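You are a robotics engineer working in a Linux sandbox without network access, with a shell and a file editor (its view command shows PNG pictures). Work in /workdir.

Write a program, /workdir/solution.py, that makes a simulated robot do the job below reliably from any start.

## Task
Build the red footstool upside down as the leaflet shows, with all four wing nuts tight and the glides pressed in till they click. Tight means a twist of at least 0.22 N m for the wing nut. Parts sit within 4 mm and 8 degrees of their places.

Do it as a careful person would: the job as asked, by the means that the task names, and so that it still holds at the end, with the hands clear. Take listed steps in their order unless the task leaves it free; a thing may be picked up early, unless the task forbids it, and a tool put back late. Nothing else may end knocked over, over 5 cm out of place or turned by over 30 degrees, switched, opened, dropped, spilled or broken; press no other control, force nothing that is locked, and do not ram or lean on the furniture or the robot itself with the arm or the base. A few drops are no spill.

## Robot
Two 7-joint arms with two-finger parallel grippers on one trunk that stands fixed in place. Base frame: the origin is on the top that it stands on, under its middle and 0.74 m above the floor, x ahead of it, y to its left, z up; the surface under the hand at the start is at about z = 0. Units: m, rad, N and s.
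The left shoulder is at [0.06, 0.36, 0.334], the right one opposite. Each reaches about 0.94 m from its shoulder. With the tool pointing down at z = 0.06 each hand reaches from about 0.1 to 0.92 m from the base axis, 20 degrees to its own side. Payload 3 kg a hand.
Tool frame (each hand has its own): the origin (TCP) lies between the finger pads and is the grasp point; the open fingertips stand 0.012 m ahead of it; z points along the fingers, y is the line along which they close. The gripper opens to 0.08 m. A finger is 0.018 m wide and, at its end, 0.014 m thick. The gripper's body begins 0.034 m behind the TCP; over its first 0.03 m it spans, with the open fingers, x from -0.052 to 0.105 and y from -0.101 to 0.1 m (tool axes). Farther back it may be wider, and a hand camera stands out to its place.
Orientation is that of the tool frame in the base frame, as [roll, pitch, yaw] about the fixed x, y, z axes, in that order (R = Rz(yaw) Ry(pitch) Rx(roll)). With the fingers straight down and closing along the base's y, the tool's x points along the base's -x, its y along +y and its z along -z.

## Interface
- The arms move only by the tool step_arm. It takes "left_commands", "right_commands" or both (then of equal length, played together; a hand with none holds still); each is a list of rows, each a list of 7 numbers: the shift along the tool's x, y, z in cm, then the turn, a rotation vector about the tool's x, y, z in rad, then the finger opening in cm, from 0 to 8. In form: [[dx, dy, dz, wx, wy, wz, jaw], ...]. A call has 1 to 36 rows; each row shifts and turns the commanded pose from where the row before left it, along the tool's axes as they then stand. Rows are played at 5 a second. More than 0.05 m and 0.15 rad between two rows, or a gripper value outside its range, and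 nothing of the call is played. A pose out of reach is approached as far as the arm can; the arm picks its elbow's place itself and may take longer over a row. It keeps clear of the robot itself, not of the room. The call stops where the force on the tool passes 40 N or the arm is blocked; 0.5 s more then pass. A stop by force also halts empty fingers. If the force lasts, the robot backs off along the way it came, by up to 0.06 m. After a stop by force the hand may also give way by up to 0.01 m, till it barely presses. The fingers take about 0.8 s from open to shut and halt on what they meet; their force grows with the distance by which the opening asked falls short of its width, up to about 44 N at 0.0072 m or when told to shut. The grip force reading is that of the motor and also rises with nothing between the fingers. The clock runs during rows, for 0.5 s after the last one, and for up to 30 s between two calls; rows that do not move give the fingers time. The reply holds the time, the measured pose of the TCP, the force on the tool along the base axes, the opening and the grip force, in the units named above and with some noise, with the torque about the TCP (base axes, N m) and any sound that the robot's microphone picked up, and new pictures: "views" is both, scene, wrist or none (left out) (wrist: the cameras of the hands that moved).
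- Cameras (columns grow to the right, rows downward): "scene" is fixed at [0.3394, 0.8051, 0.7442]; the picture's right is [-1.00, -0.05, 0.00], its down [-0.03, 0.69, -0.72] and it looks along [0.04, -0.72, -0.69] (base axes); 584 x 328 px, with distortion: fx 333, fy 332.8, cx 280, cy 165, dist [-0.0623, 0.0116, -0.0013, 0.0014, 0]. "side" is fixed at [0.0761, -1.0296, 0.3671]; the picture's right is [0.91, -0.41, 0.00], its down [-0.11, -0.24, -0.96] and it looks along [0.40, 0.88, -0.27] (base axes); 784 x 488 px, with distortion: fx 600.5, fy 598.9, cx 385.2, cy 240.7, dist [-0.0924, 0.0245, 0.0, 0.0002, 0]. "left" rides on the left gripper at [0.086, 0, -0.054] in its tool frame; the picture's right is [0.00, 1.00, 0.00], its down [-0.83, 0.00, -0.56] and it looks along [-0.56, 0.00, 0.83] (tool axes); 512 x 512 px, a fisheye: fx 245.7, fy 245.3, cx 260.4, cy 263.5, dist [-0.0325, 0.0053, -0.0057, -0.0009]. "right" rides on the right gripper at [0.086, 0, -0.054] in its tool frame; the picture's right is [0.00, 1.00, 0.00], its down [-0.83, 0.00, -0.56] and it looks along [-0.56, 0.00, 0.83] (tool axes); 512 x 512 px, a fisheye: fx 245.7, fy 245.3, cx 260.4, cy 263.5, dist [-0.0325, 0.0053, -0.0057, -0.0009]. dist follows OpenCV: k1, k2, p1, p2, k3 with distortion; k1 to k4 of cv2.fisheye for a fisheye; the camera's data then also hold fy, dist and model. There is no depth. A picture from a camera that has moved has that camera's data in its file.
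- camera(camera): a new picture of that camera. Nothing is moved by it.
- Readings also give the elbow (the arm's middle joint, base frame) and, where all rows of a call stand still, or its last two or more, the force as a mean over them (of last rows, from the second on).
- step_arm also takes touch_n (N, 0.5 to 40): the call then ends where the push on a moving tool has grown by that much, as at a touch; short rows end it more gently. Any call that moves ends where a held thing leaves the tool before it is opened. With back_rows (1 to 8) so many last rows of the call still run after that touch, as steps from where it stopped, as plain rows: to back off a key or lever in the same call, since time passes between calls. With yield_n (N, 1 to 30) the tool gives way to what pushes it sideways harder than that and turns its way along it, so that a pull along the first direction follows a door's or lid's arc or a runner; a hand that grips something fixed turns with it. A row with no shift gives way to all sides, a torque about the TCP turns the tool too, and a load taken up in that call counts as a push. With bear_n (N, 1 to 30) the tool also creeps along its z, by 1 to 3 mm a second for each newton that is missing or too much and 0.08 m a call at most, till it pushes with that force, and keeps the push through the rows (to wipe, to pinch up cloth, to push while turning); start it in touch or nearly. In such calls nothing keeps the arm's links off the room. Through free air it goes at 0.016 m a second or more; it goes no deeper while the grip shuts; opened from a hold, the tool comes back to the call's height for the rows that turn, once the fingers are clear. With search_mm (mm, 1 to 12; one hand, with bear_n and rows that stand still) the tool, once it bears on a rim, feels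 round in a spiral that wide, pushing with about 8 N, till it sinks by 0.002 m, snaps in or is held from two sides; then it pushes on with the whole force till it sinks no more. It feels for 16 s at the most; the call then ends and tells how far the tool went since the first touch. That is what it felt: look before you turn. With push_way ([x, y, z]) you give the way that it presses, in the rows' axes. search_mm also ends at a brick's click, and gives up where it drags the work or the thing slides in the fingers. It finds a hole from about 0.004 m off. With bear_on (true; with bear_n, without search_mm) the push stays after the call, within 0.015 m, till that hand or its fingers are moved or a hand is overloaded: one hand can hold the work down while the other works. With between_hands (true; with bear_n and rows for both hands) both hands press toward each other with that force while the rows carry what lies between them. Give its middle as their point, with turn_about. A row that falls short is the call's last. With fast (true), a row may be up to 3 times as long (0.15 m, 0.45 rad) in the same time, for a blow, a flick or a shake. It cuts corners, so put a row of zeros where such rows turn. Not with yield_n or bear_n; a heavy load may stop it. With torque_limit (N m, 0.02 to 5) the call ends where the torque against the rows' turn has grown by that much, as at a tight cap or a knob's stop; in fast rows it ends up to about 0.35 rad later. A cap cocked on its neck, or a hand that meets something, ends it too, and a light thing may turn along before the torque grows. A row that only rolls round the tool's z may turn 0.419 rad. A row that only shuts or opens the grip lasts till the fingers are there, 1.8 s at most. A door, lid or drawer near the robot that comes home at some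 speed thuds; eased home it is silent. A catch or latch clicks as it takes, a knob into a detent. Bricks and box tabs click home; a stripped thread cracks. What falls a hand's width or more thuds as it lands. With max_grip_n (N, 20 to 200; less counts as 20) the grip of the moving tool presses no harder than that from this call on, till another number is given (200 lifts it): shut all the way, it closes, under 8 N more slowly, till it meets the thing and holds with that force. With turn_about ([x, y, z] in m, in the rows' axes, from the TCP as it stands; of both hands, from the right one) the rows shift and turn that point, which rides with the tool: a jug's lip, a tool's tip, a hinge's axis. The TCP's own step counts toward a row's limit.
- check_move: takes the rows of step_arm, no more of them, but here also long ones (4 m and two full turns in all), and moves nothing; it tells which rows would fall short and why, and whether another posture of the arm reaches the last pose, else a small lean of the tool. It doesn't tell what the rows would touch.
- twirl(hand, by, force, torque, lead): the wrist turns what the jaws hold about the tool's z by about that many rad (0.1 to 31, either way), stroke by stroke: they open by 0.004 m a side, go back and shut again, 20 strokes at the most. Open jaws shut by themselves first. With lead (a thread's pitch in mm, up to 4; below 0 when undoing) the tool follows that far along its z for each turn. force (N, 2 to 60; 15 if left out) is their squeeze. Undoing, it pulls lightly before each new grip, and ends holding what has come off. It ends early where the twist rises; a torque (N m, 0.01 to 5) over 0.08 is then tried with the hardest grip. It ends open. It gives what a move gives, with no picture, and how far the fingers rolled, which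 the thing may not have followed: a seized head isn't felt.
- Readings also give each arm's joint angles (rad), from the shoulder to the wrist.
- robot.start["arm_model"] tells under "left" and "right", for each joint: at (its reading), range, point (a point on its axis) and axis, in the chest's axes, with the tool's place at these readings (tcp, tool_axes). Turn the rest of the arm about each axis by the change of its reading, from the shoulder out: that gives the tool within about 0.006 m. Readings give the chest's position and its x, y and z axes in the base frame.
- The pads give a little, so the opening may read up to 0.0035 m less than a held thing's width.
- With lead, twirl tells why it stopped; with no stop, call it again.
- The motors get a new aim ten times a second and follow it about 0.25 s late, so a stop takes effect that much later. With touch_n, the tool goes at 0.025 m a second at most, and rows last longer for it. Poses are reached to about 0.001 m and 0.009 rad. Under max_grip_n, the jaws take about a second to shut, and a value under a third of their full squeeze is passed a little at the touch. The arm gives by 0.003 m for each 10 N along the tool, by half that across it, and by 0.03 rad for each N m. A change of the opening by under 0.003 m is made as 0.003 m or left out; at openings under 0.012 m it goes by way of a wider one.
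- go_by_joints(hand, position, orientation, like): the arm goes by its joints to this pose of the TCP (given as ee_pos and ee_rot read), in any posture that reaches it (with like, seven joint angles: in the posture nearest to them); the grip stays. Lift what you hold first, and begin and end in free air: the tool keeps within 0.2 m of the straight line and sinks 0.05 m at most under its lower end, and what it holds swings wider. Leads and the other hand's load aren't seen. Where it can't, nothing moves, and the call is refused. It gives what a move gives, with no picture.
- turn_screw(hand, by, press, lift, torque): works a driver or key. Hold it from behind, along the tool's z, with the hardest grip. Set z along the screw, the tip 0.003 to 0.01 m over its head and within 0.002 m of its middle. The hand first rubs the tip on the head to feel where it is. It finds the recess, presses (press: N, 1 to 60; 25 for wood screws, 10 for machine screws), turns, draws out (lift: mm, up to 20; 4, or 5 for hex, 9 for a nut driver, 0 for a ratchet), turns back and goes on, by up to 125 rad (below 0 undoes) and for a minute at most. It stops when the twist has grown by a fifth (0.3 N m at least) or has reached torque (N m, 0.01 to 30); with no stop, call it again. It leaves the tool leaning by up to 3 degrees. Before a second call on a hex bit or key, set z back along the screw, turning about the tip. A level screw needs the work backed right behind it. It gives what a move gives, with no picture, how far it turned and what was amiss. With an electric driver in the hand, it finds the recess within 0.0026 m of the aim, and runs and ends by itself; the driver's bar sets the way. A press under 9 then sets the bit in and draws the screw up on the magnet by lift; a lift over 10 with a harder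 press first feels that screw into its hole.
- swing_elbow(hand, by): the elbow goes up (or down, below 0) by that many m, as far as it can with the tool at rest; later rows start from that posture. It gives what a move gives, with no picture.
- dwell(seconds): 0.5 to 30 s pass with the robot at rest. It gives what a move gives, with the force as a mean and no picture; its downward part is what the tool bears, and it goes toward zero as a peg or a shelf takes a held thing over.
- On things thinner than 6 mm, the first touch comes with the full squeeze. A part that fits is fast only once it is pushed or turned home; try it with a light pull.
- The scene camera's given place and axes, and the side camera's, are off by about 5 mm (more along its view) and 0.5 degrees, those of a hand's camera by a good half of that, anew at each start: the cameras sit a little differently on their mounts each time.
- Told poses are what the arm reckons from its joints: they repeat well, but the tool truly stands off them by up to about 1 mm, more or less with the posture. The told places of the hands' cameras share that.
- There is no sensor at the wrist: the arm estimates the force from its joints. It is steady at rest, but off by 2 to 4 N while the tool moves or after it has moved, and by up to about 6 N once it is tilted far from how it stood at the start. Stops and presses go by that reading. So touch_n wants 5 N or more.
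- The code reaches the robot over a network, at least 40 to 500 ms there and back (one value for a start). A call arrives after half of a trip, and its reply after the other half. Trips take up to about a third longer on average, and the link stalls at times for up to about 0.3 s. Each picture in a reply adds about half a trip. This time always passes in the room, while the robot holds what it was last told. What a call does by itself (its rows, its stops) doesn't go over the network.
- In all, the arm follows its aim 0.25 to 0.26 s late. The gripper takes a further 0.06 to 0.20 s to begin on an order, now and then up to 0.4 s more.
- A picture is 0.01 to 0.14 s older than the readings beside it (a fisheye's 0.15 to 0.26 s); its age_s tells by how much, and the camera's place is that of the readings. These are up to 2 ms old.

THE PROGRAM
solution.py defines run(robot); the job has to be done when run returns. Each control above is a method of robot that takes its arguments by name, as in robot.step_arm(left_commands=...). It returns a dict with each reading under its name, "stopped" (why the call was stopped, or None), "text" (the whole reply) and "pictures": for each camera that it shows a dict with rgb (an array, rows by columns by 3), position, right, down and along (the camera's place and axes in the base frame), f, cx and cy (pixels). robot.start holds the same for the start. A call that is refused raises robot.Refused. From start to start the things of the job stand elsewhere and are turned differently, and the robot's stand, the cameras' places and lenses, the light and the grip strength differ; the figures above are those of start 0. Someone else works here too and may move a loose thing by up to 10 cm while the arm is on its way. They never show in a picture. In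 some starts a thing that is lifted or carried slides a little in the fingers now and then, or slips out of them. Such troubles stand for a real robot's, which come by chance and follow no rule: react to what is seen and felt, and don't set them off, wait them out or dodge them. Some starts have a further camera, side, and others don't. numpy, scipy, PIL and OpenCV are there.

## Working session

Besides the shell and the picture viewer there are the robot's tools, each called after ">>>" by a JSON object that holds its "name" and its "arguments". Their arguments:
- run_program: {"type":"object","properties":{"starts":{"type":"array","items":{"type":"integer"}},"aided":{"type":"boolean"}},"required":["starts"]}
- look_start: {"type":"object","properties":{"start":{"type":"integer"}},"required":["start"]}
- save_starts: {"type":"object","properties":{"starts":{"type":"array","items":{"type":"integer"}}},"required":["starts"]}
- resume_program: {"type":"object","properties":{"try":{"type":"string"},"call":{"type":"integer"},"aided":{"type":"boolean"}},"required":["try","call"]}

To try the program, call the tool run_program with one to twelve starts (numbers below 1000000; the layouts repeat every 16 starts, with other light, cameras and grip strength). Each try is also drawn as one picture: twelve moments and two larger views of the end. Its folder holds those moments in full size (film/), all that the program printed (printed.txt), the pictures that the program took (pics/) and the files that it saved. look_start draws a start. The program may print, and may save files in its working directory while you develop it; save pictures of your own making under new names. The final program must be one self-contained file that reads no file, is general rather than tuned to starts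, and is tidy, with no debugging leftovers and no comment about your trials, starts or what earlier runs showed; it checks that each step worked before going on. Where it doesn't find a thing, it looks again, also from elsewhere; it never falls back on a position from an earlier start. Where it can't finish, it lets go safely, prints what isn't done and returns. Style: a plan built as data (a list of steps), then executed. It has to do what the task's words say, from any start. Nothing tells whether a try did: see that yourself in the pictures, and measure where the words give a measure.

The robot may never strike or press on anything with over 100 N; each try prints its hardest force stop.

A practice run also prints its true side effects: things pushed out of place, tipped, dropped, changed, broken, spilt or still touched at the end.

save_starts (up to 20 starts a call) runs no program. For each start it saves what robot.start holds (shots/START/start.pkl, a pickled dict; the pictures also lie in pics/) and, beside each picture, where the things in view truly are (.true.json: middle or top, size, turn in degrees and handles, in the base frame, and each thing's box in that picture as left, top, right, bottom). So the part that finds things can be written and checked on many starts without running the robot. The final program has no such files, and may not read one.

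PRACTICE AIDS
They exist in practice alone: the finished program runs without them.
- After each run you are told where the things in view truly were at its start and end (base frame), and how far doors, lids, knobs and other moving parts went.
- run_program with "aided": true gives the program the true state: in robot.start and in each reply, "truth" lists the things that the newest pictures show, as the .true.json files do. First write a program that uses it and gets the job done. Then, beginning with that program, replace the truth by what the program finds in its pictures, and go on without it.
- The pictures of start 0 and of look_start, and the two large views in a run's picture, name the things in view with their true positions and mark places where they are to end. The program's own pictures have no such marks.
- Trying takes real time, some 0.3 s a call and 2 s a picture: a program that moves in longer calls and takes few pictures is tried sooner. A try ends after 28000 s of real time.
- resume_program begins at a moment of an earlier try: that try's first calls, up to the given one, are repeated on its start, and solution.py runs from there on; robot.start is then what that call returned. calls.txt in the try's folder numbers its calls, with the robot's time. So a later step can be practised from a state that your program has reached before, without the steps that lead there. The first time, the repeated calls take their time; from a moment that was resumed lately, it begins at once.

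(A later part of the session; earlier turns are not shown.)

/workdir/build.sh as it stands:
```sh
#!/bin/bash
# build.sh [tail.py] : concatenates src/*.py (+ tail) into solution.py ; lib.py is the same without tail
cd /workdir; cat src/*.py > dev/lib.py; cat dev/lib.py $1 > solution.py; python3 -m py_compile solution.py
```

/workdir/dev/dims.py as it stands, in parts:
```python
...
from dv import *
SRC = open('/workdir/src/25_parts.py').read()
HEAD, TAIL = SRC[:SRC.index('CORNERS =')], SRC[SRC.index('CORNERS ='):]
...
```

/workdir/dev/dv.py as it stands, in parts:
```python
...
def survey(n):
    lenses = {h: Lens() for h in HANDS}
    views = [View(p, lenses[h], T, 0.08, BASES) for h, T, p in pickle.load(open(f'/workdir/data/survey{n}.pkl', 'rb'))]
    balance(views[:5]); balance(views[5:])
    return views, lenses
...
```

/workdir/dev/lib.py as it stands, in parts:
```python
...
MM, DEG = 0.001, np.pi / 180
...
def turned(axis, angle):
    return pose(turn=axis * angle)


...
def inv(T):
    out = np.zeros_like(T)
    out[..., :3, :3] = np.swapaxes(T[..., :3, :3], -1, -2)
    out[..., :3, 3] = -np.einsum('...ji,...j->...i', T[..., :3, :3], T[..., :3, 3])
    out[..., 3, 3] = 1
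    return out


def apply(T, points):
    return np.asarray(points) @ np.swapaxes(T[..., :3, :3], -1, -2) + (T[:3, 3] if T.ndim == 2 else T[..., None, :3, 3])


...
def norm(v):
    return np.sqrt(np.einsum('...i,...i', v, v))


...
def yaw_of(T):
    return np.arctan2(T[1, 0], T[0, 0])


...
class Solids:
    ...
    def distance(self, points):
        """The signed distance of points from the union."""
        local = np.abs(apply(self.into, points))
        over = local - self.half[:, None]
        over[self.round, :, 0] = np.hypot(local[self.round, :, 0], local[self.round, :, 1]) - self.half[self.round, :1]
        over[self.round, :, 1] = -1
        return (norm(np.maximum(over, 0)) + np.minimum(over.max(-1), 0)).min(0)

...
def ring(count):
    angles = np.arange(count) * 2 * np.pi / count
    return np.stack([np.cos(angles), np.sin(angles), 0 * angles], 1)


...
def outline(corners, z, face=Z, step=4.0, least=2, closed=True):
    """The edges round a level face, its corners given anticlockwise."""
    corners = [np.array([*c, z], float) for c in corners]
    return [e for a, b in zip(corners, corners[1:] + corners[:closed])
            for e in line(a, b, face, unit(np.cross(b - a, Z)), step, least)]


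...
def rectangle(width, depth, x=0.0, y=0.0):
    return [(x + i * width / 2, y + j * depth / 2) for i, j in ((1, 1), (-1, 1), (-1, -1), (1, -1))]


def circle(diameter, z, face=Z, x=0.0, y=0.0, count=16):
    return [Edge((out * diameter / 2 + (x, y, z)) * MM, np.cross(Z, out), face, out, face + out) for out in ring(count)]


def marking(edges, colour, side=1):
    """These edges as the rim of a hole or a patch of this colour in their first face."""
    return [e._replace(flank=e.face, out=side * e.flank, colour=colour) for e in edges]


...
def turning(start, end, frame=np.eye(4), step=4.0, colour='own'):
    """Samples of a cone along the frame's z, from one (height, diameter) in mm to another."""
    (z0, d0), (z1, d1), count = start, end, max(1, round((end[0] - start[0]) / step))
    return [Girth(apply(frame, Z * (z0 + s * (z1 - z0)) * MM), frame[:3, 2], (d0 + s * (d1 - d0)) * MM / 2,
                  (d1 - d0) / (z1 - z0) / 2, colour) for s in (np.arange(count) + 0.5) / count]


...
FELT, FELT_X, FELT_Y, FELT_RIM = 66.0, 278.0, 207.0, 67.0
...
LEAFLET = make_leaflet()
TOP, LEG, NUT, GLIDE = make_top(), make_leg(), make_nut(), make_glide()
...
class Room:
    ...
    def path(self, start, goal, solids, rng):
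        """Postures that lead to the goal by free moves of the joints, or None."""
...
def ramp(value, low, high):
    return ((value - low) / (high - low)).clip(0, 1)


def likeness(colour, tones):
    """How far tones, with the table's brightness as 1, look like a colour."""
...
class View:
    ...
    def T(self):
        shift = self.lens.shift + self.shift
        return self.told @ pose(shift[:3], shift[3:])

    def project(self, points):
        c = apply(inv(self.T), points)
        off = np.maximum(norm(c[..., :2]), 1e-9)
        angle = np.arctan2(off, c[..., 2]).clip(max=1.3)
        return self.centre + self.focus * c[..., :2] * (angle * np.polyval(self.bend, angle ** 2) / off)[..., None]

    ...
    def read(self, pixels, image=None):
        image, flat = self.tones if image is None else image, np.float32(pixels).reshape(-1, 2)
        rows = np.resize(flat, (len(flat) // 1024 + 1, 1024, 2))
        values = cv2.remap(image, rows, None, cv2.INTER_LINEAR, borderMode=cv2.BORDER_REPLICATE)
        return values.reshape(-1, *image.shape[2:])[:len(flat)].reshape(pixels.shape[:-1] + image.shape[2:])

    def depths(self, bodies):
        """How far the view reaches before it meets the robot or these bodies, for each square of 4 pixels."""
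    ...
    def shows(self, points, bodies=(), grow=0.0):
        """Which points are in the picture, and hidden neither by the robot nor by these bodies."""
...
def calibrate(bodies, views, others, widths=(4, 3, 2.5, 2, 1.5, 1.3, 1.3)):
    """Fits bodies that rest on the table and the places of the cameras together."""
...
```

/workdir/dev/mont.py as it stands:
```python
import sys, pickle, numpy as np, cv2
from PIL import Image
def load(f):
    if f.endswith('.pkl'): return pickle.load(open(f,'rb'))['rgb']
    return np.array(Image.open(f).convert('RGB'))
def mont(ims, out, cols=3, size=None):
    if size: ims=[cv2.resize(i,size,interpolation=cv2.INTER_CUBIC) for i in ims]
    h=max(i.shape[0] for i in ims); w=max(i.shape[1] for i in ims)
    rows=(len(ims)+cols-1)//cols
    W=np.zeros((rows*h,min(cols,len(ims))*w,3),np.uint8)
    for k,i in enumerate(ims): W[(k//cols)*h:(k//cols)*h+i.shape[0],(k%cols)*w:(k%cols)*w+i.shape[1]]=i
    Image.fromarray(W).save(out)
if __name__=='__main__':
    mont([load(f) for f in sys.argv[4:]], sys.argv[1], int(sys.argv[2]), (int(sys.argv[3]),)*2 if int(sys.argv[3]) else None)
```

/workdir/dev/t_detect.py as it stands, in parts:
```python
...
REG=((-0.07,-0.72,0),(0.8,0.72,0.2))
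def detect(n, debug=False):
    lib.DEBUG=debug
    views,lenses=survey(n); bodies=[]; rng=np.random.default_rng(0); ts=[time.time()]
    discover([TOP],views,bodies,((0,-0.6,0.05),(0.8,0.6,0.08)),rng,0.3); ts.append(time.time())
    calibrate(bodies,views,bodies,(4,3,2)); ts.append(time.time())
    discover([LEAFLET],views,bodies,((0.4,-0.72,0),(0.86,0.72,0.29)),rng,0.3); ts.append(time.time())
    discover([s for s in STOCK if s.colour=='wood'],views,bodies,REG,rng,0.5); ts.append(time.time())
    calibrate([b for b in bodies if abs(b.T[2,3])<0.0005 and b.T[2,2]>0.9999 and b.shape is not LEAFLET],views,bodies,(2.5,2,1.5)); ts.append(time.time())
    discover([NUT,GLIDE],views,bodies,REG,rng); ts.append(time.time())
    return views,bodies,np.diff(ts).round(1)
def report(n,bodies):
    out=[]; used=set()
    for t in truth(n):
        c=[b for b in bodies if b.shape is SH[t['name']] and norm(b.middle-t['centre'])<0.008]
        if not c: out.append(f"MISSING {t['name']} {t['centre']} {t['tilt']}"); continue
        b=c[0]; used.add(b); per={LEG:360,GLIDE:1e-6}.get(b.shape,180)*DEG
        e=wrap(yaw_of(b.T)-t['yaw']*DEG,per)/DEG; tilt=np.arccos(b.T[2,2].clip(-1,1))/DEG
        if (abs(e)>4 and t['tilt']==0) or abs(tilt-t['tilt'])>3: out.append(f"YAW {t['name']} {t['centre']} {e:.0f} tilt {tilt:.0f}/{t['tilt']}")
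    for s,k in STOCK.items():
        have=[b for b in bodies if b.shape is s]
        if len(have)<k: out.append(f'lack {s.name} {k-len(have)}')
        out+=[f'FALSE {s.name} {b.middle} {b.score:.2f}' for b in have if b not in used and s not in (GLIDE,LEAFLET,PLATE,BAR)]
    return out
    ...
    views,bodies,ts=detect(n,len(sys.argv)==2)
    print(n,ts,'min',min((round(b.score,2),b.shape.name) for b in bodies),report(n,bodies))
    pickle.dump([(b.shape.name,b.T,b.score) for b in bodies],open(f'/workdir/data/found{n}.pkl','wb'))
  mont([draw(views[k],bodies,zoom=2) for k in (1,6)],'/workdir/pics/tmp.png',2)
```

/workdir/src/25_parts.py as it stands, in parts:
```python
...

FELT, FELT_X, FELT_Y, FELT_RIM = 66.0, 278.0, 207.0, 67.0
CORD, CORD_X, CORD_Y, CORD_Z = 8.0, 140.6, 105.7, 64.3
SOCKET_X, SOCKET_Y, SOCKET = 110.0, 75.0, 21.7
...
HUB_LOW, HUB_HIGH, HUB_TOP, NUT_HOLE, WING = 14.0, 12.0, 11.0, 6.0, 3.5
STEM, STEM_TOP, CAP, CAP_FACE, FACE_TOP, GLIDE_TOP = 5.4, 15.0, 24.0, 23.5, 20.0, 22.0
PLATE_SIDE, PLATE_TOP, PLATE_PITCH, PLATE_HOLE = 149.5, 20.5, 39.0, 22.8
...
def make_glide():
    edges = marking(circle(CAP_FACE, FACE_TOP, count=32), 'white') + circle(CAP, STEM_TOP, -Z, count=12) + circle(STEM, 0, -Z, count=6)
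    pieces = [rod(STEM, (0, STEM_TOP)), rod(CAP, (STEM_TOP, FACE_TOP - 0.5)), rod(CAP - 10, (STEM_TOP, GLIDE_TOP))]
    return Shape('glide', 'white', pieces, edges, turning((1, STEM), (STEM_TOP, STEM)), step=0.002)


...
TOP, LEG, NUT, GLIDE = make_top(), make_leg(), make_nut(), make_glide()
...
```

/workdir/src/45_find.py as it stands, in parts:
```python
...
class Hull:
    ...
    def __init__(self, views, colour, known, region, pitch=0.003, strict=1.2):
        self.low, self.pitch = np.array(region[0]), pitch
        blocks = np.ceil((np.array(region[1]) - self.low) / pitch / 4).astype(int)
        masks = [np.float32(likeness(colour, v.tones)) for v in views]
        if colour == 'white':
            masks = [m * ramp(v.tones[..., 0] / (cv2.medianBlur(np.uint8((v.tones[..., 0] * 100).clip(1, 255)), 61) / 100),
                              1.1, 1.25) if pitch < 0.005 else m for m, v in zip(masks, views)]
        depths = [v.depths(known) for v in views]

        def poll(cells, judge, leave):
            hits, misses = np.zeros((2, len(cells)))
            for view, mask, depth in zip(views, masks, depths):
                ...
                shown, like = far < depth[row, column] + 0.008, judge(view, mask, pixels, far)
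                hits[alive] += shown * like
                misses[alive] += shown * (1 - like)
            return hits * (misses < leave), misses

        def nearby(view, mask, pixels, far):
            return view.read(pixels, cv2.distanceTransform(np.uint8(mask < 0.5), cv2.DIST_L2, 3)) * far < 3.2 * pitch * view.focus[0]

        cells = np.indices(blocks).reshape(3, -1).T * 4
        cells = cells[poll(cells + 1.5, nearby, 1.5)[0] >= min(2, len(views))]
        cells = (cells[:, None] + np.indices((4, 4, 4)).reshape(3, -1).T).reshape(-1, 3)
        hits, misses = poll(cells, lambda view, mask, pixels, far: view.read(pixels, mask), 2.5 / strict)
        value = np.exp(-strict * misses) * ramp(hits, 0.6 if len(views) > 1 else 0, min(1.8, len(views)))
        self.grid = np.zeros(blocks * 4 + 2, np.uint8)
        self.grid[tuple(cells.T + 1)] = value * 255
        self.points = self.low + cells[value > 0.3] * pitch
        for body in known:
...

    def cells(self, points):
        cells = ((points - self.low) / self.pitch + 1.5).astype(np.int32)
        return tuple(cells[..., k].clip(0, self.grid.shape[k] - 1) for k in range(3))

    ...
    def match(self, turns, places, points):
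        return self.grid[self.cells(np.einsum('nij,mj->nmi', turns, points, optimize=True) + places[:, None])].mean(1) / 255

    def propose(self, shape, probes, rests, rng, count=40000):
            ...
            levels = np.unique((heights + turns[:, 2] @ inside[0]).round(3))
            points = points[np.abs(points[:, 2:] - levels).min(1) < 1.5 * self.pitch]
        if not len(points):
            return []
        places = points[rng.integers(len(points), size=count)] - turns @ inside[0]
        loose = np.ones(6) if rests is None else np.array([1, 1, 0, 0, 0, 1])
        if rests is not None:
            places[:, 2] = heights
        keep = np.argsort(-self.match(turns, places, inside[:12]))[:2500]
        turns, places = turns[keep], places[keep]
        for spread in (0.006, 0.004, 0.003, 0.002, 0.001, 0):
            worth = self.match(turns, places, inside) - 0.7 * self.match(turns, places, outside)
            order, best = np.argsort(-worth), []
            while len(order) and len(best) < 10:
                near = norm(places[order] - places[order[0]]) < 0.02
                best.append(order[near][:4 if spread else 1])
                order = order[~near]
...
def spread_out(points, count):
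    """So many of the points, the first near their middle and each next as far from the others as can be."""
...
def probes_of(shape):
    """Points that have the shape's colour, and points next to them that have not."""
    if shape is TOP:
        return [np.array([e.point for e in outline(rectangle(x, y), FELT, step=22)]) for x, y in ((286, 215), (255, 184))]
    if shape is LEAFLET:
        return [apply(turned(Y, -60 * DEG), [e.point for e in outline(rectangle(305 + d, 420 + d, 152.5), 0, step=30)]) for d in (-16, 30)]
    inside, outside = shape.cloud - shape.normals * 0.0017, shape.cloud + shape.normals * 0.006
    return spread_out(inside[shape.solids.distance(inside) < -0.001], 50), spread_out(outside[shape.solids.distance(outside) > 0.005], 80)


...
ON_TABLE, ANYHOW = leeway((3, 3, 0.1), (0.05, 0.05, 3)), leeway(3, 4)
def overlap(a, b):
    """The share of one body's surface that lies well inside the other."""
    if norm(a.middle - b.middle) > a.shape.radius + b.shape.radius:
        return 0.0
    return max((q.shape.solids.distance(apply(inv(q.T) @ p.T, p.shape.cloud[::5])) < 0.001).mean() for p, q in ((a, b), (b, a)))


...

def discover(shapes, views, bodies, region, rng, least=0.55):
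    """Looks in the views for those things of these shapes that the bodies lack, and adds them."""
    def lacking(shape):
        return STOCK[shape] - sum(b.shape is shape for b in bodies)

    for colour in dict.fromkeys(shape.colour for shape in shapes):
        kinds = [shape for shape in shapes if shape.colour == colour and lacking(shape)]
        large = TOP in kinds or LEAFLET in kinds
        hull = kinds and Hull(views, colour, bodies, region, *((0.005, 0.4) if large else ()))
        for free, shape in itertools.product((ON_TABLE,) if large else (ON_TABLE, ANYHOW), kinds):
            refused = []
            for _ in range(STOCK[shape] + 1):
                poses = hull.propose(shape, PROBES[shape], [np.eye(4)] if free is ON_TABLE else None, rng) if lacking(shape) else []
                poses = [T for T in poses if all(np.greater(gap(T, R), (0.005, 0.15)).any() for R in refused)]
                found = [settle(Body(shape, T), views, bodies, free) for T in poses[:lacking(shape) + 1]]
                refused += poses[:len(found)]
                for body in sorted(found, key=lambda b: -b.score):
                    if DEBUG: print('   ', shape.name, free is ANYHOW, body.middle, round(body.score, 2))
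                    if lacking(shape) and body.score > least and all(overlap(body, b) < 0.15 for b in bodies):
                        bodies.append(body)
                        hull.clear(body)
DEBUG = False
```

View /workdir/pics/tmp.png

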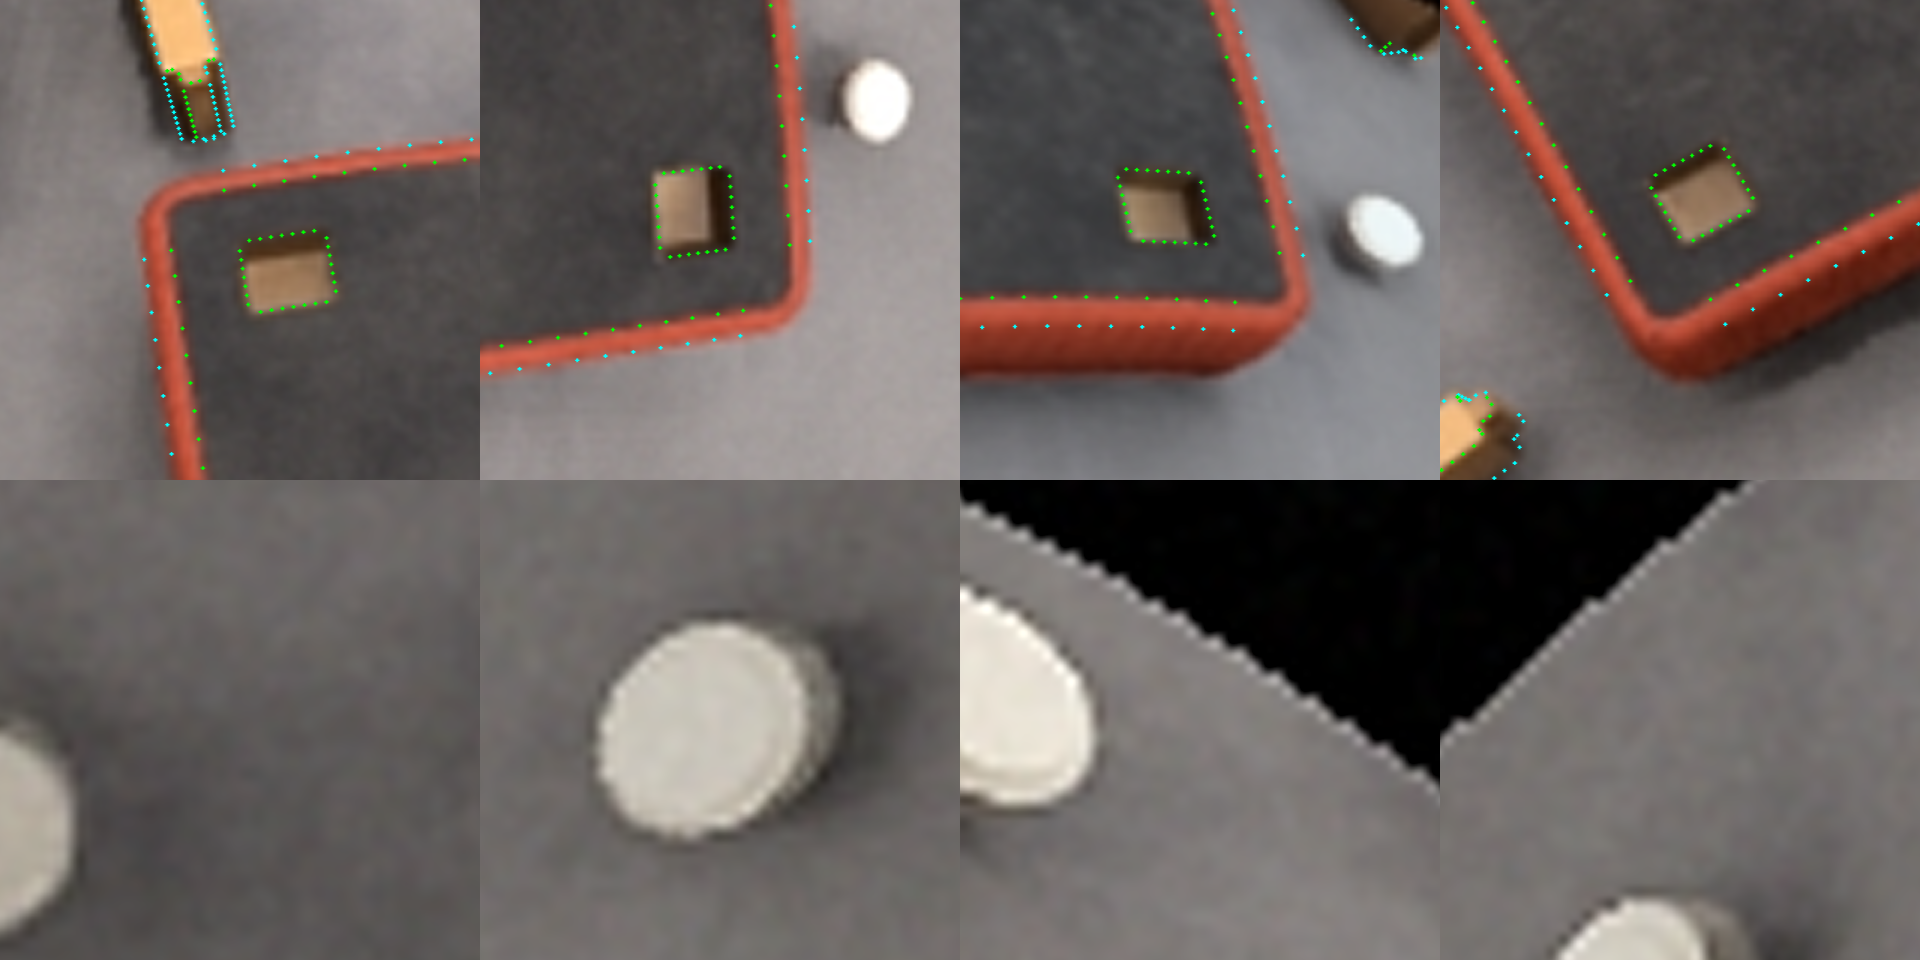

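```bash
cd /workdir && python3 - <<'E'
s=open('src/25_parts.py').read()
s=s.replace("= 66.0, 278.0, 207.0, 67.0","= 67.2, 275.0, 205.0, 67.4").replace("8.0, 140.6, 105.7, 64.3","8.0, 140.65, 105.7, 65.0").replace("5.4, 15.0, 24.0, 23.5, 20.0, 22.0","5.4, 13.0, 24.0, 23.6, 19.6, 22.0")
s=s.replace("marking(circle(CAP_FACE, FACE_TOP, count=32), 'white') + circle(CAP, STEM_TOP, -Z, count=12) + circle(STEM, 0, -Z, count=6)","marking(circle(CAP_FACE, FACE_TOP, count=32) + circle(CAP, STEM_TOP, -Z, count=32), 'white')")
s=s.replace("edges, turning((1, STEM), (STEM_TOP, STEM)), step=0.002)","edges, step=0.002)")
open('src/25_parts.py','w').write(s)
s=open('src/45_find.py').read()
s=s.replace('''    inside, outside = shape.cloud''','''    if shape is GLIDE:
        return [np.concatenate([ring(count) * r + Z * z for count, r, z in rings]) * MM
                for rings in (((1, 0, 20), (11, 9, 20), (6, 5, 20)), ((12, 17, 20), (6, 9, 32), (6, 9, 8)))]
    inside, outside = shape.cloud''')
s=s.replace("((286, 215), (255, 184))","((283, 213), (255, 184))")
open('src/45_find.py','w').write(s)
s=open('dev/t_detect.py').read()
s=s.replace("calibrate(bodies,views,bodies,(4,3,2))","calibrate(bodies,views,bodies,(6,5,4,3,2.5,2,1.5))").replace("(0.8,0.6,0.08)),rng,0.3","(0.8,0.6,0.085)),rng,0.2")
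s=s.replace("report(n,bodies))\n","report(n,bodies), [np.r_[v.lens.shift[:3]*1000].round(1) for v in views[::5]])\n")
open('dev/t_detect.py','w').write(s)
E
./build.sh; export OMP_NUM_THREADS=1 OPENBLAS_NUM_THREADS=1; (python3 dev/t_detect.py 0 1 2 3 5 6 7 8 > /tmp/o1 2>&1 &  python3 dev/t_detect.py 9 10 11 12 13 14 15 17 4 > /tmp/o2 2>&1; wait); cat /tmp/o1 /tmp/o2 | sed 's/array//g'
```

```text
0 [0.9 0.4 1.1 6.7 0.8 2. ] min (0.43, 'top') [] [([0.9, 2.4, 4.5]), ([-0.5,  1. ,  3.2])]
1 [0.8 0.3 0.9 7.8 0.7 2.2] min (0.45, 'top') ['MISSING long cleat [0.323, -0.37, 0.006] 0', 'lack long cleat 1', 'FALSE wing nut [0.084 0.148 0.011] 0.71'] [([ 3.5, -0.5, -1.5]), ([ 0.2, -0.9,  2.9])]
2 [0.8 0.3 1.  4.  0.8 2.6] min (0.35, 'top') [] [([ 0.1, -2.6, -7.2]), ([0.4, 1.7, 3. ])]
3 [0.8 0.3 1.  6.7 0.7 2.3] min (0.43, 'top') [] [([ 1.8,  1.5, -4.4]), ([ 3. , -1. , -3.7])]
5 [0.8 0.4 1.1 6.2 0.8 2.8] min (0.4, 'top') ['lack leaflet 1'] [([ 2.2, -2.8, -2.5]), ([ 1.7, -0.9,  7.9])]
6 [0.8 0.4 1.  5.9 0.8 3.3] min (0.59, 'top') ['lack glide 1'] [([ 0.7, -1.2,  1.6]), ([ 1.3, -0.7, -0.2])]
7 [0.8 0.3 1.1 7.8 0.7 3.5] min (0.5, 'top') ['MISSING turned leg [0.389, 0.321, 0.096] 0', 'MISSING long cleat [0.368, -0.221, 0.006] 0', 'MISSING floor glide [0.461, 0.255, 0.011] 0', 'lack leaflet 1', 'lack leg 1', 'lack long cleat 1', 'lack glide 4'] [([-0.4,  0.5, -2.1]), ([ 0.9,  4.6, -2.6])]
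8 [0.8 0.3 1.  7.3 0.7 2. ] min (0.56, 'top') ['MISSING turned leg [0.389, 0.318, 0.096] 0', 'YAW turned leg [0.547, 0.437, 0.089] 89 tilt 0/0', 'lack leg 1'] [([-0.2, -0.7,  4.1]), ([ 3. ,  1.2, -6.2])]
9 [0.8 0.3 1.  9.4 0.8 2.1] min (0.43, 'top') ['MISSING turned leg [0.389, 0.149, 0.096] 0', 'lack leg 1'] [([ 1.3,  1.6, -6.1]), ([0.4, 4.4, 1.9])]
10 [0.8 0.3 0.9 4.3 0.8 2.7] min (0.41, 'top') ['MISSING floor glide [0.055, 0.067, 0.011] 0', 'lack leaflet 1', 'FALSE wing nut [ 0.104 -0.222  0.011] 0.75'] [([-0.4,  0.3, -6.5]), ([6. , 0.6, 1.9])]
11 [0.9 0.3 1.1 4.1 0.8 2. ] min (0.57, 'top') ['lack leaflet 1'] [([0.5, 1. , 6.2]), ([ 1. ,  0.1, -4.6])]
12 [0.8 0.3 1.1 6.8 0.7 5.2] min (0.58, 'top') ['MISSING long cleat [0.255, -0.223, 0.006] 0', 'MISSING wing nut [0.477, 0.483, 0.01] 0', 'MISSING floor glide [0.251, 0.584, 0.011] 0', 'lack leaflet 1', 'lack long cleat 1', 'lack wing nut 1', 'lack glide 4'] [([ 0.9,  1.3, -1.5]), ([2.5, 4.2, 3.3])]
13 [0.8 0.3 1.  4.3 0.8 2.2] min (0.6, 'wing nut') ['YAW wing nut [0.024, 0.143, 0.01] 7 tilt 0/0'] [([ 0.7, -1.7,  2.9]), ([ 0.2,  0.7, -3.6])]
14 [0.8 0.3 1.  4.5 0.8 3.1] min (0.42, 'top') ['MISSING long cleat [0.293, -0.279, 0.006] 0', 'MISSING wing nut [0.217, 0.011, 0.01] 0', 'lack long cleat 1', 'lack wing nut 1'] [([-0.7,  0.4,  0.8]), ([-0.6,  1. ,  0.4])]
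15 [0.8 0.3 0.9 4.3 0.8 3.5] min (0.55, 'top') ['MISSING wing nut [0.137, -0.246, 0.01] 0', 'lack wing nut 1'] [([-1.5,  3.5, -2.3]), ([ 1.6, -0.6,  3.9])]
17 [0.8 0.3 1.  8.2 0.7 1.9] min (0.47, 'top') ['FALSE wing nut [0.084 0.149 0.011] 0.64'] [([ 0.5,  1.4, -2.5]), ([-0.7,  2.9, -5.1])]
4 [0.7 0.3 0.8 3.9 0.8 2.1] min (0.52, 'top') [] [([ 0.3, -1.5, -1.9]), ([0.7, 2.3, 3.6])]
```

```bash
cd /workdir && export OMP_NUM_THREADS=1; for n in 12 14 7; do python3 dev/t_detect.py $n | grep -E "leaflet|cleat|nut|glide|leg True" | cut -c1-70 | tr -s ' ' | tr '\n' ';'; echo; done; cat > /tmp/a.py <<'E'
import sys; sys.path.insert(0,'/workdir/dev')
from dv import *
ims=[]
for n,k in ((12,7),(12,4),(14,6),(7,1)):
    v=survey(n)[0][k]
    ims.append(v.rgb); 
    ims.append(np.uint8(np.stack([likeness('wood',v.tones),likeness('brass',v.tones),likeness('white',v.tones)],-1)*255))
mont(ims[::2]+ims[1::2],'/workdir/pics/tmp.png',4)
E
python3 /tmp/a.py
```

```text
 leaflet False [0.628 0.177 0.132] 0.07; leaflet False [0.59 0.086 0.132] 0.06; leaflet False [ 0.673 -0.012 0.132] 0.25; leaflet False [0.561 0.147 0.132] 0.04; long cleat False [-0.003 -0.207 0.006] 0.35; long cleat False [ 0.019 -0.227 0.006] 0.23; long cleat False [ 0.024 -0.232 0.006] 0.35; long cleat False [ 0.008 -0.217 0.006] 0.21; short cleat False [ 0.011 -0.219 0.006] 0.7; short cleat False [ 0.255 -0.258 0.006] 0.37; leg True [0.439 0.163 0.02 ] 0.71; leg True [0.365 0.397 0.044] 0.13; long cleat True [0.246 0.347 0.026] 0.22; long cleat True [0.259 0.37 0.025] 0.16; long cleat True [0.257 0.39 0.022] 0.21; long cleat True [0.262 0.342 0.03 ] 0.2; wing nut False [0.181 0.388 0.011] 0.79; wing nut False [0.342 0.528 0.011] 0.79; wing nut False [0.398 0.494 0.011] 0.75; wing nut False [ 0.261 -0.275 0.011] 0.22;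 wing nut False [ 0.248 -0.314 0.011] 0.12; wing nut False [ 0.262 -0.275 0.011] 0.21; wing nut False [ 0.248 -0.317 0.011] 0.12; wing nut False [ 0.261 -0.277 0.011] 0.22; wing nut False [ 0.261 -0.256 0.011] 0.16; wing nut False [ 0.261 -0.295 0.011] 0.17; wing nut False [ 0.262 -0.249 0.011] 0.16; wing nut False [ 0.261 -0.229 0.011] 0.16; wing nut False [ 0.26 -0.335 0.011] 0.14; wing nut True [ 0.045 -0.245 0.013] 0.3; wing nut True [ 0.064 -0.26 0.017] 0.15; wing nut True [ 0.058 -0.257 0.013] 0.25; wing nut True [ 0.003 -0.202 0.012] 0.21; wing nut True [ 0.011 -0.203 0.02 ] 0.15; wing nut True [ 0.068 -0.258 0.019] 0.11; wing nut True [ 0.005 -0.206 0.014] 0.17; wing nut True [ 0.066 -0.259 0.019] 0.14; wing nut True [ 0.053 -0.251 0.023] 0.2; wing nut True [ 0.008 -0.212 0.018] 0.16; glide False [ 0.123 -0.702 0.011] 0.24; glide False [ 0.16 -0.698 0.011] 0.17; glide False [ 0.199 -0.699 0.011] 0.15; glide False [ 0.182 -0.707 0.011] 0.08; glide False [ 0.142 -0.714 0.011] 0.0; glide False [ 0.124 -0.702 0.011] 0.22; glide False [ 0.164 -0.699 0.011] 0.15; glide False [ 0.202 -0.698 0.011] 0.13; glide False [ 0.178 -0.713 0.011] 0.0; glide False [ 0.149 -0.714 0.011] 0.0; glide False [ 0.123 -0.702 0.011] 0.23; glide False [ 0.199 -0.698 0.011] 0.14; glide False [ 0.18 -0.713 0.011] 0.0; glide False [ 0.166 -0.698 0.011] 0.15; glide False [ 0.202 -0.698 0.011] 0.12; glide False [ 0.123 -0.721 0.011] 0.08; glide False [ 0.183 -0.707 0.011] 0.08; glide False [ 0.145 -0.714 0.011] 0.0; glide False [ 0.124 -0.7 0.011] 0.22; glide False [ 0.2 -0.698 0.011] 0.13; glide False [ 0.117 -0.717 0.011] 0.01; glide False [ 0.137 -0.712 0.011] 0.0; glide True [ 0.124 -0.724 0.013] 0.26; glide True [ 0.238 -0.667 0.031] 0.23; glide True [ 0.356 -0.664 0.046] 0.18; glide True [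 0.223 -0.606 0.119] 0.15; glide True [ 0.247 -0.617 0.141] 0.11; glide True [ 0.124 -0.723 0.013] 0.27; glide True [ 0.202 -0.694 0.118] 0.18; glide True [ 0.251 -0.623 0.143] 0.17; glide True [ 0.35 -0.67 0.045] 0.16; glide True [ 0.243 -0.618 0.155] 0.12; glide True [ 0.35 -0.677 0.044] 0.23; glide True [ 0.222 -0.603 0.12 ] 0.15; glide True [ 0.123 -0.71 0.006] 0.14; glide True [ 0.182 -0.708 0.1 ] 0.0; glide True [ 0.193 -0.719 0.015] 0.0; glide True [ 0.123 -0.711 0.016] 0.21; glide True [ 0.245 -0.611 0.147] 0.2; glide True [ 0.209 -0.697 0.106] 0.07; glide True [ 0.197 -0.715 0.093] 0.02; glide True [ 0.28 -0.617 0.181] 0.0; glide True [ 0.121 -0.711 0.006] 0.43; glide True [ 0.249 -0.607 0.151] 0.22; glide True [ 0.207 -0.698 0.101] 0.08; glide True [ 0.186 -0.709 0.101] 0.06; glide True [ 0.269 -0.608 0.172] 0.05;12 [0.8 0.3 1.1 6.3 0.6 4.7] min (0.58, 'top') ['MISSING long cleat [0;
 leaflet False [0.684 0.023 0.132] 0.74; leaflet False [0.684 0.015 0.132] 0.31; long cleat False [ 0.145 -0.175 0.006] 0.42; long cleat False [ 0.427 -0.378 0.006] 0.15; long cleat False [ 0.143 -0.192 0.006] 0.39; long cleat False [ 0.149 -0.139 0.006] 0.37; short cleat False [ 0.147 -0.157 0.006] 0.85; short cleat False [ 0.144 -0.181 0.006] 0.27; long cleat True [0.306 0.344 0.02 ] 0.29; long cleat True [0.308 0.314 0.021] 0.1; long cleat True [0.295 0.33 0.027] 0.22; long cleat True [0.31 0.306 0.028] 0.2; wing nut False [0.187 0.263 0.011] 0.84; wing nut False [0.272 0.453 0.011] 0.75; wing nut False [0.087 0.129 0.011] 0.72; wing nut False [ 0.283 -0.336 0.011] 0.33; wing nut False [ 0.283 -0.336 0.011] 0.34; wing nut True [ 0.287 -0.343 0.013] 0.29; wing nut True [ 0.442 -0.219 0.059] 0.16; wing nut True [ 0.444 -0.241 0.06 ] 0.14; wing nut True [ 0.443 -0.22 0.061] 0.14; wing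 nut True [ 0.44 -0.193 0.059] 0.16; wing nut True [ 0.287 -0.332 0.009] 0.15; wing nut True [ 0.445 -0.213 0.058] 0.19; wing nut True [ 0.142 -0.206 0.018] 0.17; wing nut True [ 0.286 -0.343 0.013] 0.26; wing nut True [ 0.141 -0.203 0.018] 0.22; glide False [0.163 0.207 0.011] 0.99; glide False [0.534 0.039 0.011] 0.98; glide False [0.383 0.433 0.011] 0.97; glide False [0.293 0.52 0.011] 0.97;14 [0.8 0.3 1. 4.4 0.7 2.9] min (0.42, 'top') ['MISSING long cleat [0;
 leaflet False [0.792 0.181 0.132] 0.06; leaflet False [0.631 0.17 0.132] 0.04; leaflet False [0.595 0.097 0.132] 0.07; leaflet False [0.644 0.175 0.132] 0.07; long cleat False [ 0.142 -0.075 0.006] 0.15; long cleat False [ 0.138 -0.046 0.006] 0.13; long cleat False [ 0.436 -0.352 0.006] 0.2; long cleat False [ 0.145 -0.103 0.006] 0.11; short cleat False [ 0.226 -0.256 0.006] 0.65; short cleat False [ 0.139 -0.054 0.006] 0.17; leg True [0.389 0.321 0.096] 0.67; leg True [0.425 0.348 0.036] 0.12; leg True [0.389 0.321 0.096] 0.67; leg True [0.38 0.362 0.039] 0.18; leg True [0.389 0.321 0.096] 0.67; leg True [0.416 0.357 0.04 ] 0.1; leg True [0.425 0.364 0.039] 0.11; leg True [0.415 0.368 0.038] 0.1; leg True [0.389 0.321 0.096] 0.44; leg True [0.396 0.366 0.035] 0.13; long cleat True [0.307 0.34 0.021] 0.23; long cleat True [0.306 0.383 0.02 ] 0.23; long cleat True [0.306 0.388 0.021] 0.2; long cleat True [0.306 0.407 0.021] 0.18; wing nut False [0.251 0.369 0.011] 0.79; wing nut False [0.148 0.539 0.011] 0.76; wing nut False [0.38 0.512 0.011] 0.66; wing nut False [0.345 0.565 0.011] 0.61; glide False [ 0.176 -0.705 0.011] 0.2; glide False [ 0.616 -0.11 0.011] 0.15; glide False [ 0.205 -0.694 0.011] 0.12; glide False [ 0.61 -0.077 0.011] 0.11; glide False [ 0.229 -0.7 0.011] 0.09; glide False [ 0.177 -0.707 0.011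] 0.18; glide False [ 0.615 -0.11 0.011] 0.14; glide False [ 0.202 -0.693 0.011] 0.12; glide False [ 0.248 -0.69 0.011] 0.08; glide False [ 0.612 -0.078 0.011] 0.07; glide False [ 0.177 -0.702 0.011] 0.22; glide False [ 0.615 -0.11 0.011] 0.14; glide False [ 0.204 -0.694 0.011] 0.11; glide False [ 0.232 -0.695 0.011] 0.08; glide False [ 0.177 -0.707 0.011] 0.19; glide False [ 0.615 -0.11 0.011] 0.14; glide False [ 0.204 -0.694 0.011] 0.13; glide False [ 0.61 -0.075 0.011] 0.12; glide False [ 0.231 -0.697 0.011] 0.09; glide False [ 0.176 -0.706 0.011] 0.18; glide False [ 0.617 -0.11 0.011] 0.15; glide False [ 0.229 -0.699 0.011] 0.09; glide False [ 0.621 -0.087 0.011] 0.05; glide False [ 0.196 -0.714 0.011] 0.0; glide True [ 0.178 -0.724 0.012] 0.47; glide True [ 0.235 -0.627 0.115] 0.31; glide True [ 0.228 -0.713 0.112] 0.24; glide True [ 0.424 -0.708 0.04 ] 0.16; glide True [ 0.214 -0.724 0.011] 0.11; glide True [ 0.179 -0.711 0.011] 0.18; glide True [ 0.428 -0.712 0.037] 0.12; glide True [ 0.216 -0.709 0.004] 0.1; glide True [ 0.229 -0.718 0.084] 0.09; glide True [ 0.234 -0.708 0.114] 0.0; glide True [ 0.215 -0.71 0.096] 0.11; glide True [ 0.179 -0.72 0.014] 0.1; glide True [ 0.237 -0.629 0.095] 0.07; glide True [ 0.245 -0.71 0.101] 0.0; glide True [ 0.216 -0.718 0.013] 0.0; glide True [ 0.231 -0.625 0.11 ] 0.48; glide True [ 0.178 -0.723 0.012] 0.47; glide True [ 0.177 -0.711 0.005] 0.42; glide True [ 0.233 -0.712 0.098] 0.16; glide True [ 0.223 -0.727 0.009] 0.08; glide True [ 0.233 -0.624 0.112] 0.46; glide True [ 0.234 -0.716 0.116] 0.35; glide True [ 0.425 -0.707 0.039] 0.25; glide True [ 0.221 -0.722 0.012] 0.19; glide True [ 0.196 -0.709 0.003] 0.09;7 [0.8 0.3 1.1 7.5 0.7 3.4] min (0.5, 'top') ['MISSING turned leg [0.3;
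```

View /workdir/pics/tmp.png

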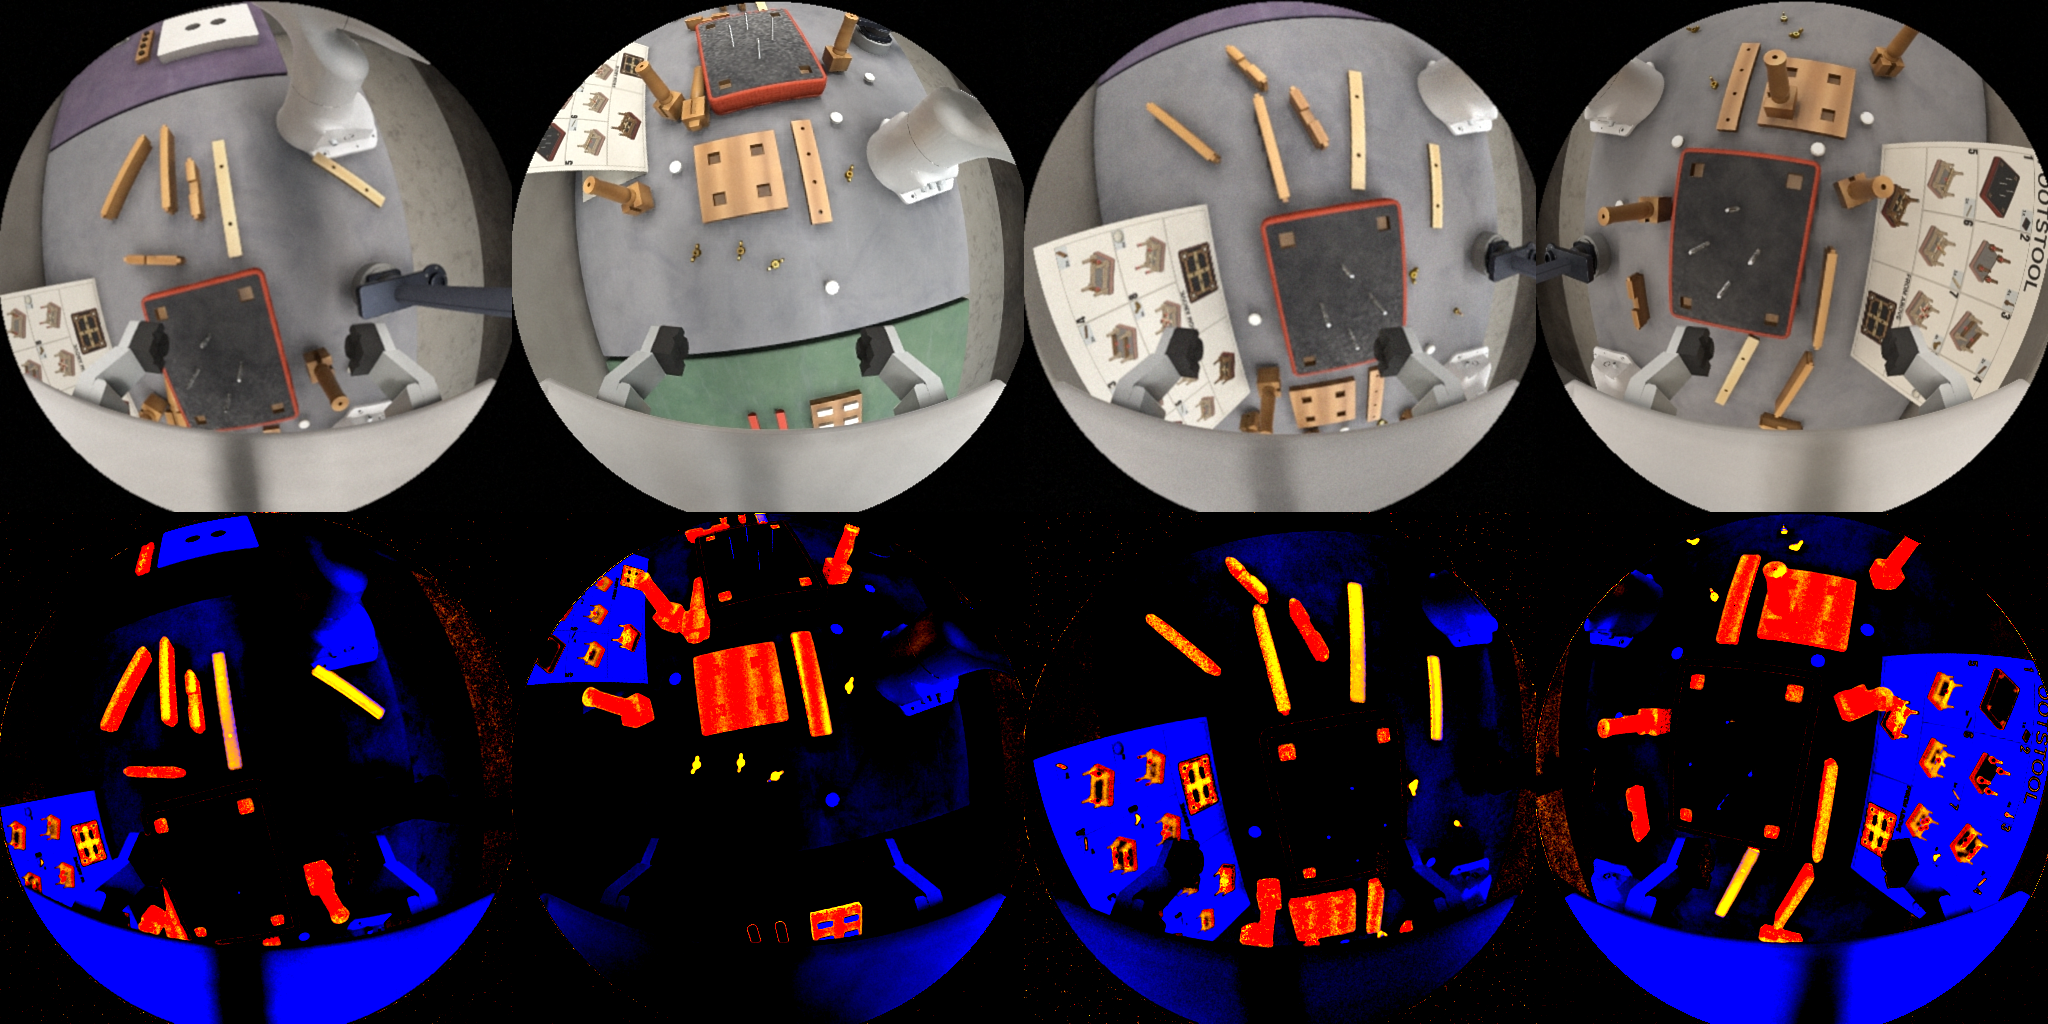

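```bash
cd /workdir && python3 - <<'E'
s=open('src/45_find.py').read()
a=s.index('        masks = [np.float32'); b=s.index('        cells = np.indices(blocks)')
s=s[:a]+'''        masks, depths = [self.verdicts(v, colour, pitch) for v in views], [v.depths(known) for v in views]

        def poll(cells, judge, leave):
            votes = np.zeros((len(cells), 2))
            for view, mask, depth in zip(views, masks, depths):
                alive = np.flatnonzero(votes[:, 1] < leave)
                points = self.low + cells[alive] * pitch
                pixels, far = view.project(points), norm(points - view.T[:3, 3])
                column, row = (pixels // 4).astype(int).clip(0, len(depth) - 1).T
                votes[alive] += (far < depth[row, column] + 0.008)[:, None] * judge(view, mask, pixels, far)
            return votes[:, 0] * (votes[:, 1] < leave), votes[:, 1]

        def nearby(view, mask, pixels, far):
            away = cv2.distanceTransform(np.uint8(mask[..., 1] > 0.5), cv2.DIST_L2, 3)
            near = view.read(pixels, away) * far < 3.2 * pitch * view.focus[0]
            return np.stack([near, ~near], 1)

'''+s[b:]
s=s.replace('''    def cells(self, points):''','''    @staticmethod
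    def verdicts(view, colour, pitch):
        """How far each pixel speaks for the colour and how far against it; glare speaks for nothing."""
        like, light = likeness(colour, view.tones), view.tones[..., 0]
        if colour == 'white' and pitch < 0.005:
            like *= ramp(light * 100 / cv2.medianBlur(np.uint8((light * 100).clip(1, 255)), 61), 1.08, 1.2)
        glare = ramp(light, 1.25, 1.4) * (colour in ('wood', 'brass'))
        return np.float32(np.stack([like, (1 - like) * (1 - glare)], -1))

    def cells(self, points):''')
s=s.replace("keep = np.argsort(-self.match(turns, places, inside[:12]))[:2500]","keep = np.argsort(0.5 * self.match(turns, places, outside[:8]) - self.match(turns, places, inside[:12]))[:2500]")
s=s.replace('''        return [np.array([e.point for e in outline(rectangle(x, y), FELT, step=22)]) for x, y in ((283, 213), (255, 184))]''',
'''        return [spread_out(np.array([e.point for e in outline(rectangle(x, y), FELT)]), 50) for x, y in ((283, 213), (255, 184))]''')
s=s.replace('''        return [apply(turned(Y, -60 * DEG), [e.point for e in outline(rectangle(305 + d, 420 + d, 152.5), 0, step=30)]) for d in (-16, 30)]''',
'''        rims = [np.array([e.point for e in outline(rectangle(240 + d, 420 + d, 120), 0) if e.point[0] < 0.2]) for d in (-16, 30)]
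        return [spread_out(apply(turned(Y, -60 * DEG), rim), 50) for rim in rims]''')
s=s.replace('''    return max((q.shape.solids.distance(apply(inv(q.T) @ p.T, p.shape.cloud[::5])) < 0.001).mean() for p, q in ((a, b), (b, a)))''',
'''    return max((q.shape.solids.distance(apply(inv(q.T) @ p.T, (p.shape.cloud - 0.002 * p.shape.normals)[::5])) < 0).mean()
               for p, q in ((a, b), (b, a)))''')
s=s.replace('''def discover(''','''def table_ends(views):
    """The y at which the grey table ends on the right and on the left."""
    ys = np.arange(-0.9, 0.9, 0.01)
    spots = np.stack(np.meshgrid(np.arange(0.05, 0.6, 0.02), ys, [0]), -1).reshape(-1, 3)
    grey, shown = np.zeros((2, len(ys)))
    for view in views:
        seen = view.shows(spots)
        grey += (seen * likeness('grey', view.read(view.project(spots)))).reshape(len(ys), -1).sum(1)
        shown += seen.reshape(len(ys), -1).sum(1)
    beyond = ndimage.median_filter(grey / (shown + 1), 5) < 0.25
    return max(ys[beyond & (ys < -0.4)], default=-0.9), min(ys[beyond & (ys > 0.4)], default=0.9)


def discover(''')
s=s.replace("if DEBUG: print('   ', shape.name, free is ANYHOW, body.middle, round(body.score, 2))","if DEBUG and body.score > 0.3: print('   ', shape.name, free is ANYHOW, body.middle, round(body.score, 2))")
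open('src/45_find.py','w').write(s)
s=open('dev/t_detect.py').read()
s=s.replace("ts=[time.time()]\n","ts=[time.time()]\n    y0,y1=table_ends(views); REG=((-0.07,y0,0),(0.8,y1,0.2)); print(round(y0,2),round(y1,2),end=' ')\n").replace("((0.4,-0.72,0),(0.86,0.72,0.29))","((0.4,y0,0),(0.86,y1,0.22))")
s=s.replace(", [np.r_[v.lens.shift[:3]*1000].round(1) for v in views[::5]])",", [(b.T[:2,3].round(2),round(yaw_of(b.T)/DEG)) for b in bodies if b.shape is LEAFLET])")
s=s.replace("s not in (GLIDE,","s not in (NUT,GLIDE,")
open('dev/t_detect.py','w').write(s)
E
cat > dev/all_detect.sh <<'E'
cd /workdir; ./build.sh; export OMP_NUM_THREADS=1 OPENBLAS_NUM_THREADS=1; (python3 dev/t_detect.py 0 1 2 3 5 6 7 8 > /tmp/o1 2>&1 &  python3 dev/t_detect.py 9 10 11 12 13 14 15 17 4 > /tmp/o2 2>&1; wait); cat /tmp/o1 /tmp/o2 | sed 's/array//g'
E
bash dev/all_detect.sh
```

```text
-0.69 0.54 0 [1.  0.3 0.9 7.5 0.9 2.6] min (0.43, 'top') [] [(([ 0.59, -0.02]), -1)]
-0.9 0.54 1 [1.  0.3 1.  7.9 0.7 2.9] min (0.43, 'top') ['YAW wing nut [0.526, 0.322, 0.01] 5 tilt 0/0'] [(([ 0.6 , -0.01]), 6)]
-0.69 0.53 2 [0.9 0.3 0.9 4.5 0.7 3. ] min (0.38, 'top') [] [(([0.6 , 0.03]), -3)]
-0.68 0.53 3 [0.9 0.3 0.9 6.9 0.7 3.3] min (0.43, 'top') ['lack glide 1'] [(([0.61, 0.03]), 5)]
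-0.65 0.58 5 [0.9 0.3 0.9 7.1 0.8 2.6] min (0.36, 'top') [] [(([0.62, 0.08]), -2)]
-0.59 0.64 6 [0.9 0.4 1.  7.  0.8 4.2] min (0.62, 'top') [] [(([0.63, 0.05]), 2)]
-0.54 0.69 7 [1.3 0.5 1.3 7.4 0.9 2.4] min (0.51, 'top') [] [(([0.59, 0.09]), 5)]
-0.58 0.64 8 [1.  0.3 1.  7.3 0.7 2.8] min (0.56, 'top') ['YAW turned leg [0.547, 0.437, 0.089] 89 tilt 0/0'] [(([0.62, 0.03]), 3)]
-0.8 0.44 9 [0.9 0.3 0.9 8.  0.7 2.5] min (0.43, 'top') [] [(([ 0.61, -0.18]), -2)]
-0.8 0.44 10 [0.8 0.3 0.9 4.8 0.9 2.4] min (0.41, 'top') [] [(([ 0.6 , -0.22]), -2)]
-0.57 0.64 11 [0.9 0.3 0.9 4.7 0.8 2.2] min (0.57, 'top') [] [(([0.59, 0.11]), -6)]
-0.53 0.68 12 [0.9 0.3 0.9 6.7 0.7 2. ] min (0.58, 'top') ['YAW wing nut [0.341, 0.527, 0.01] 4 tilt 0/0'] [(([0.57, 0.09]), 3)]
-0.79 0.44 13 [0.8 0.3 0.9 5.  0.8 2.7] min (0.61, 'wing nut') ['YAW wing nut [0.024, 0.143, 0.01] 6 tilt 0/0'] [(([ 0.58, -0.17]), 5)]
-0.64 0.64 14 [0.9 0.3 0.9 4.9 0.9 2.8] min (0.45, 'top') [] [(([0.59, 0.03]), -2)]
-0.74 0.49 15 [0.9 0.4 1.2 5.3 0.9 5.6] min (0.55, 'top') ['MISSING wing nut [0.137, -0.246, 0.01] 0', 'lack wing nut 1', 'lack glide 1'] [(([ 0.57, -0.12]), 1)]
-0.68 0.54 17 [1.  0.4 1.  7.8 0.8 2.5] min (0.47, 'top') [] [(([ 0.6 , -0.01]), 6)]
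-0.79 0.43 4 [0.9 0.3 1.1 4.9 0.9 2.7] min (0.53, 'top') [] [(([ 0.59, -0.25]), -1)]
```

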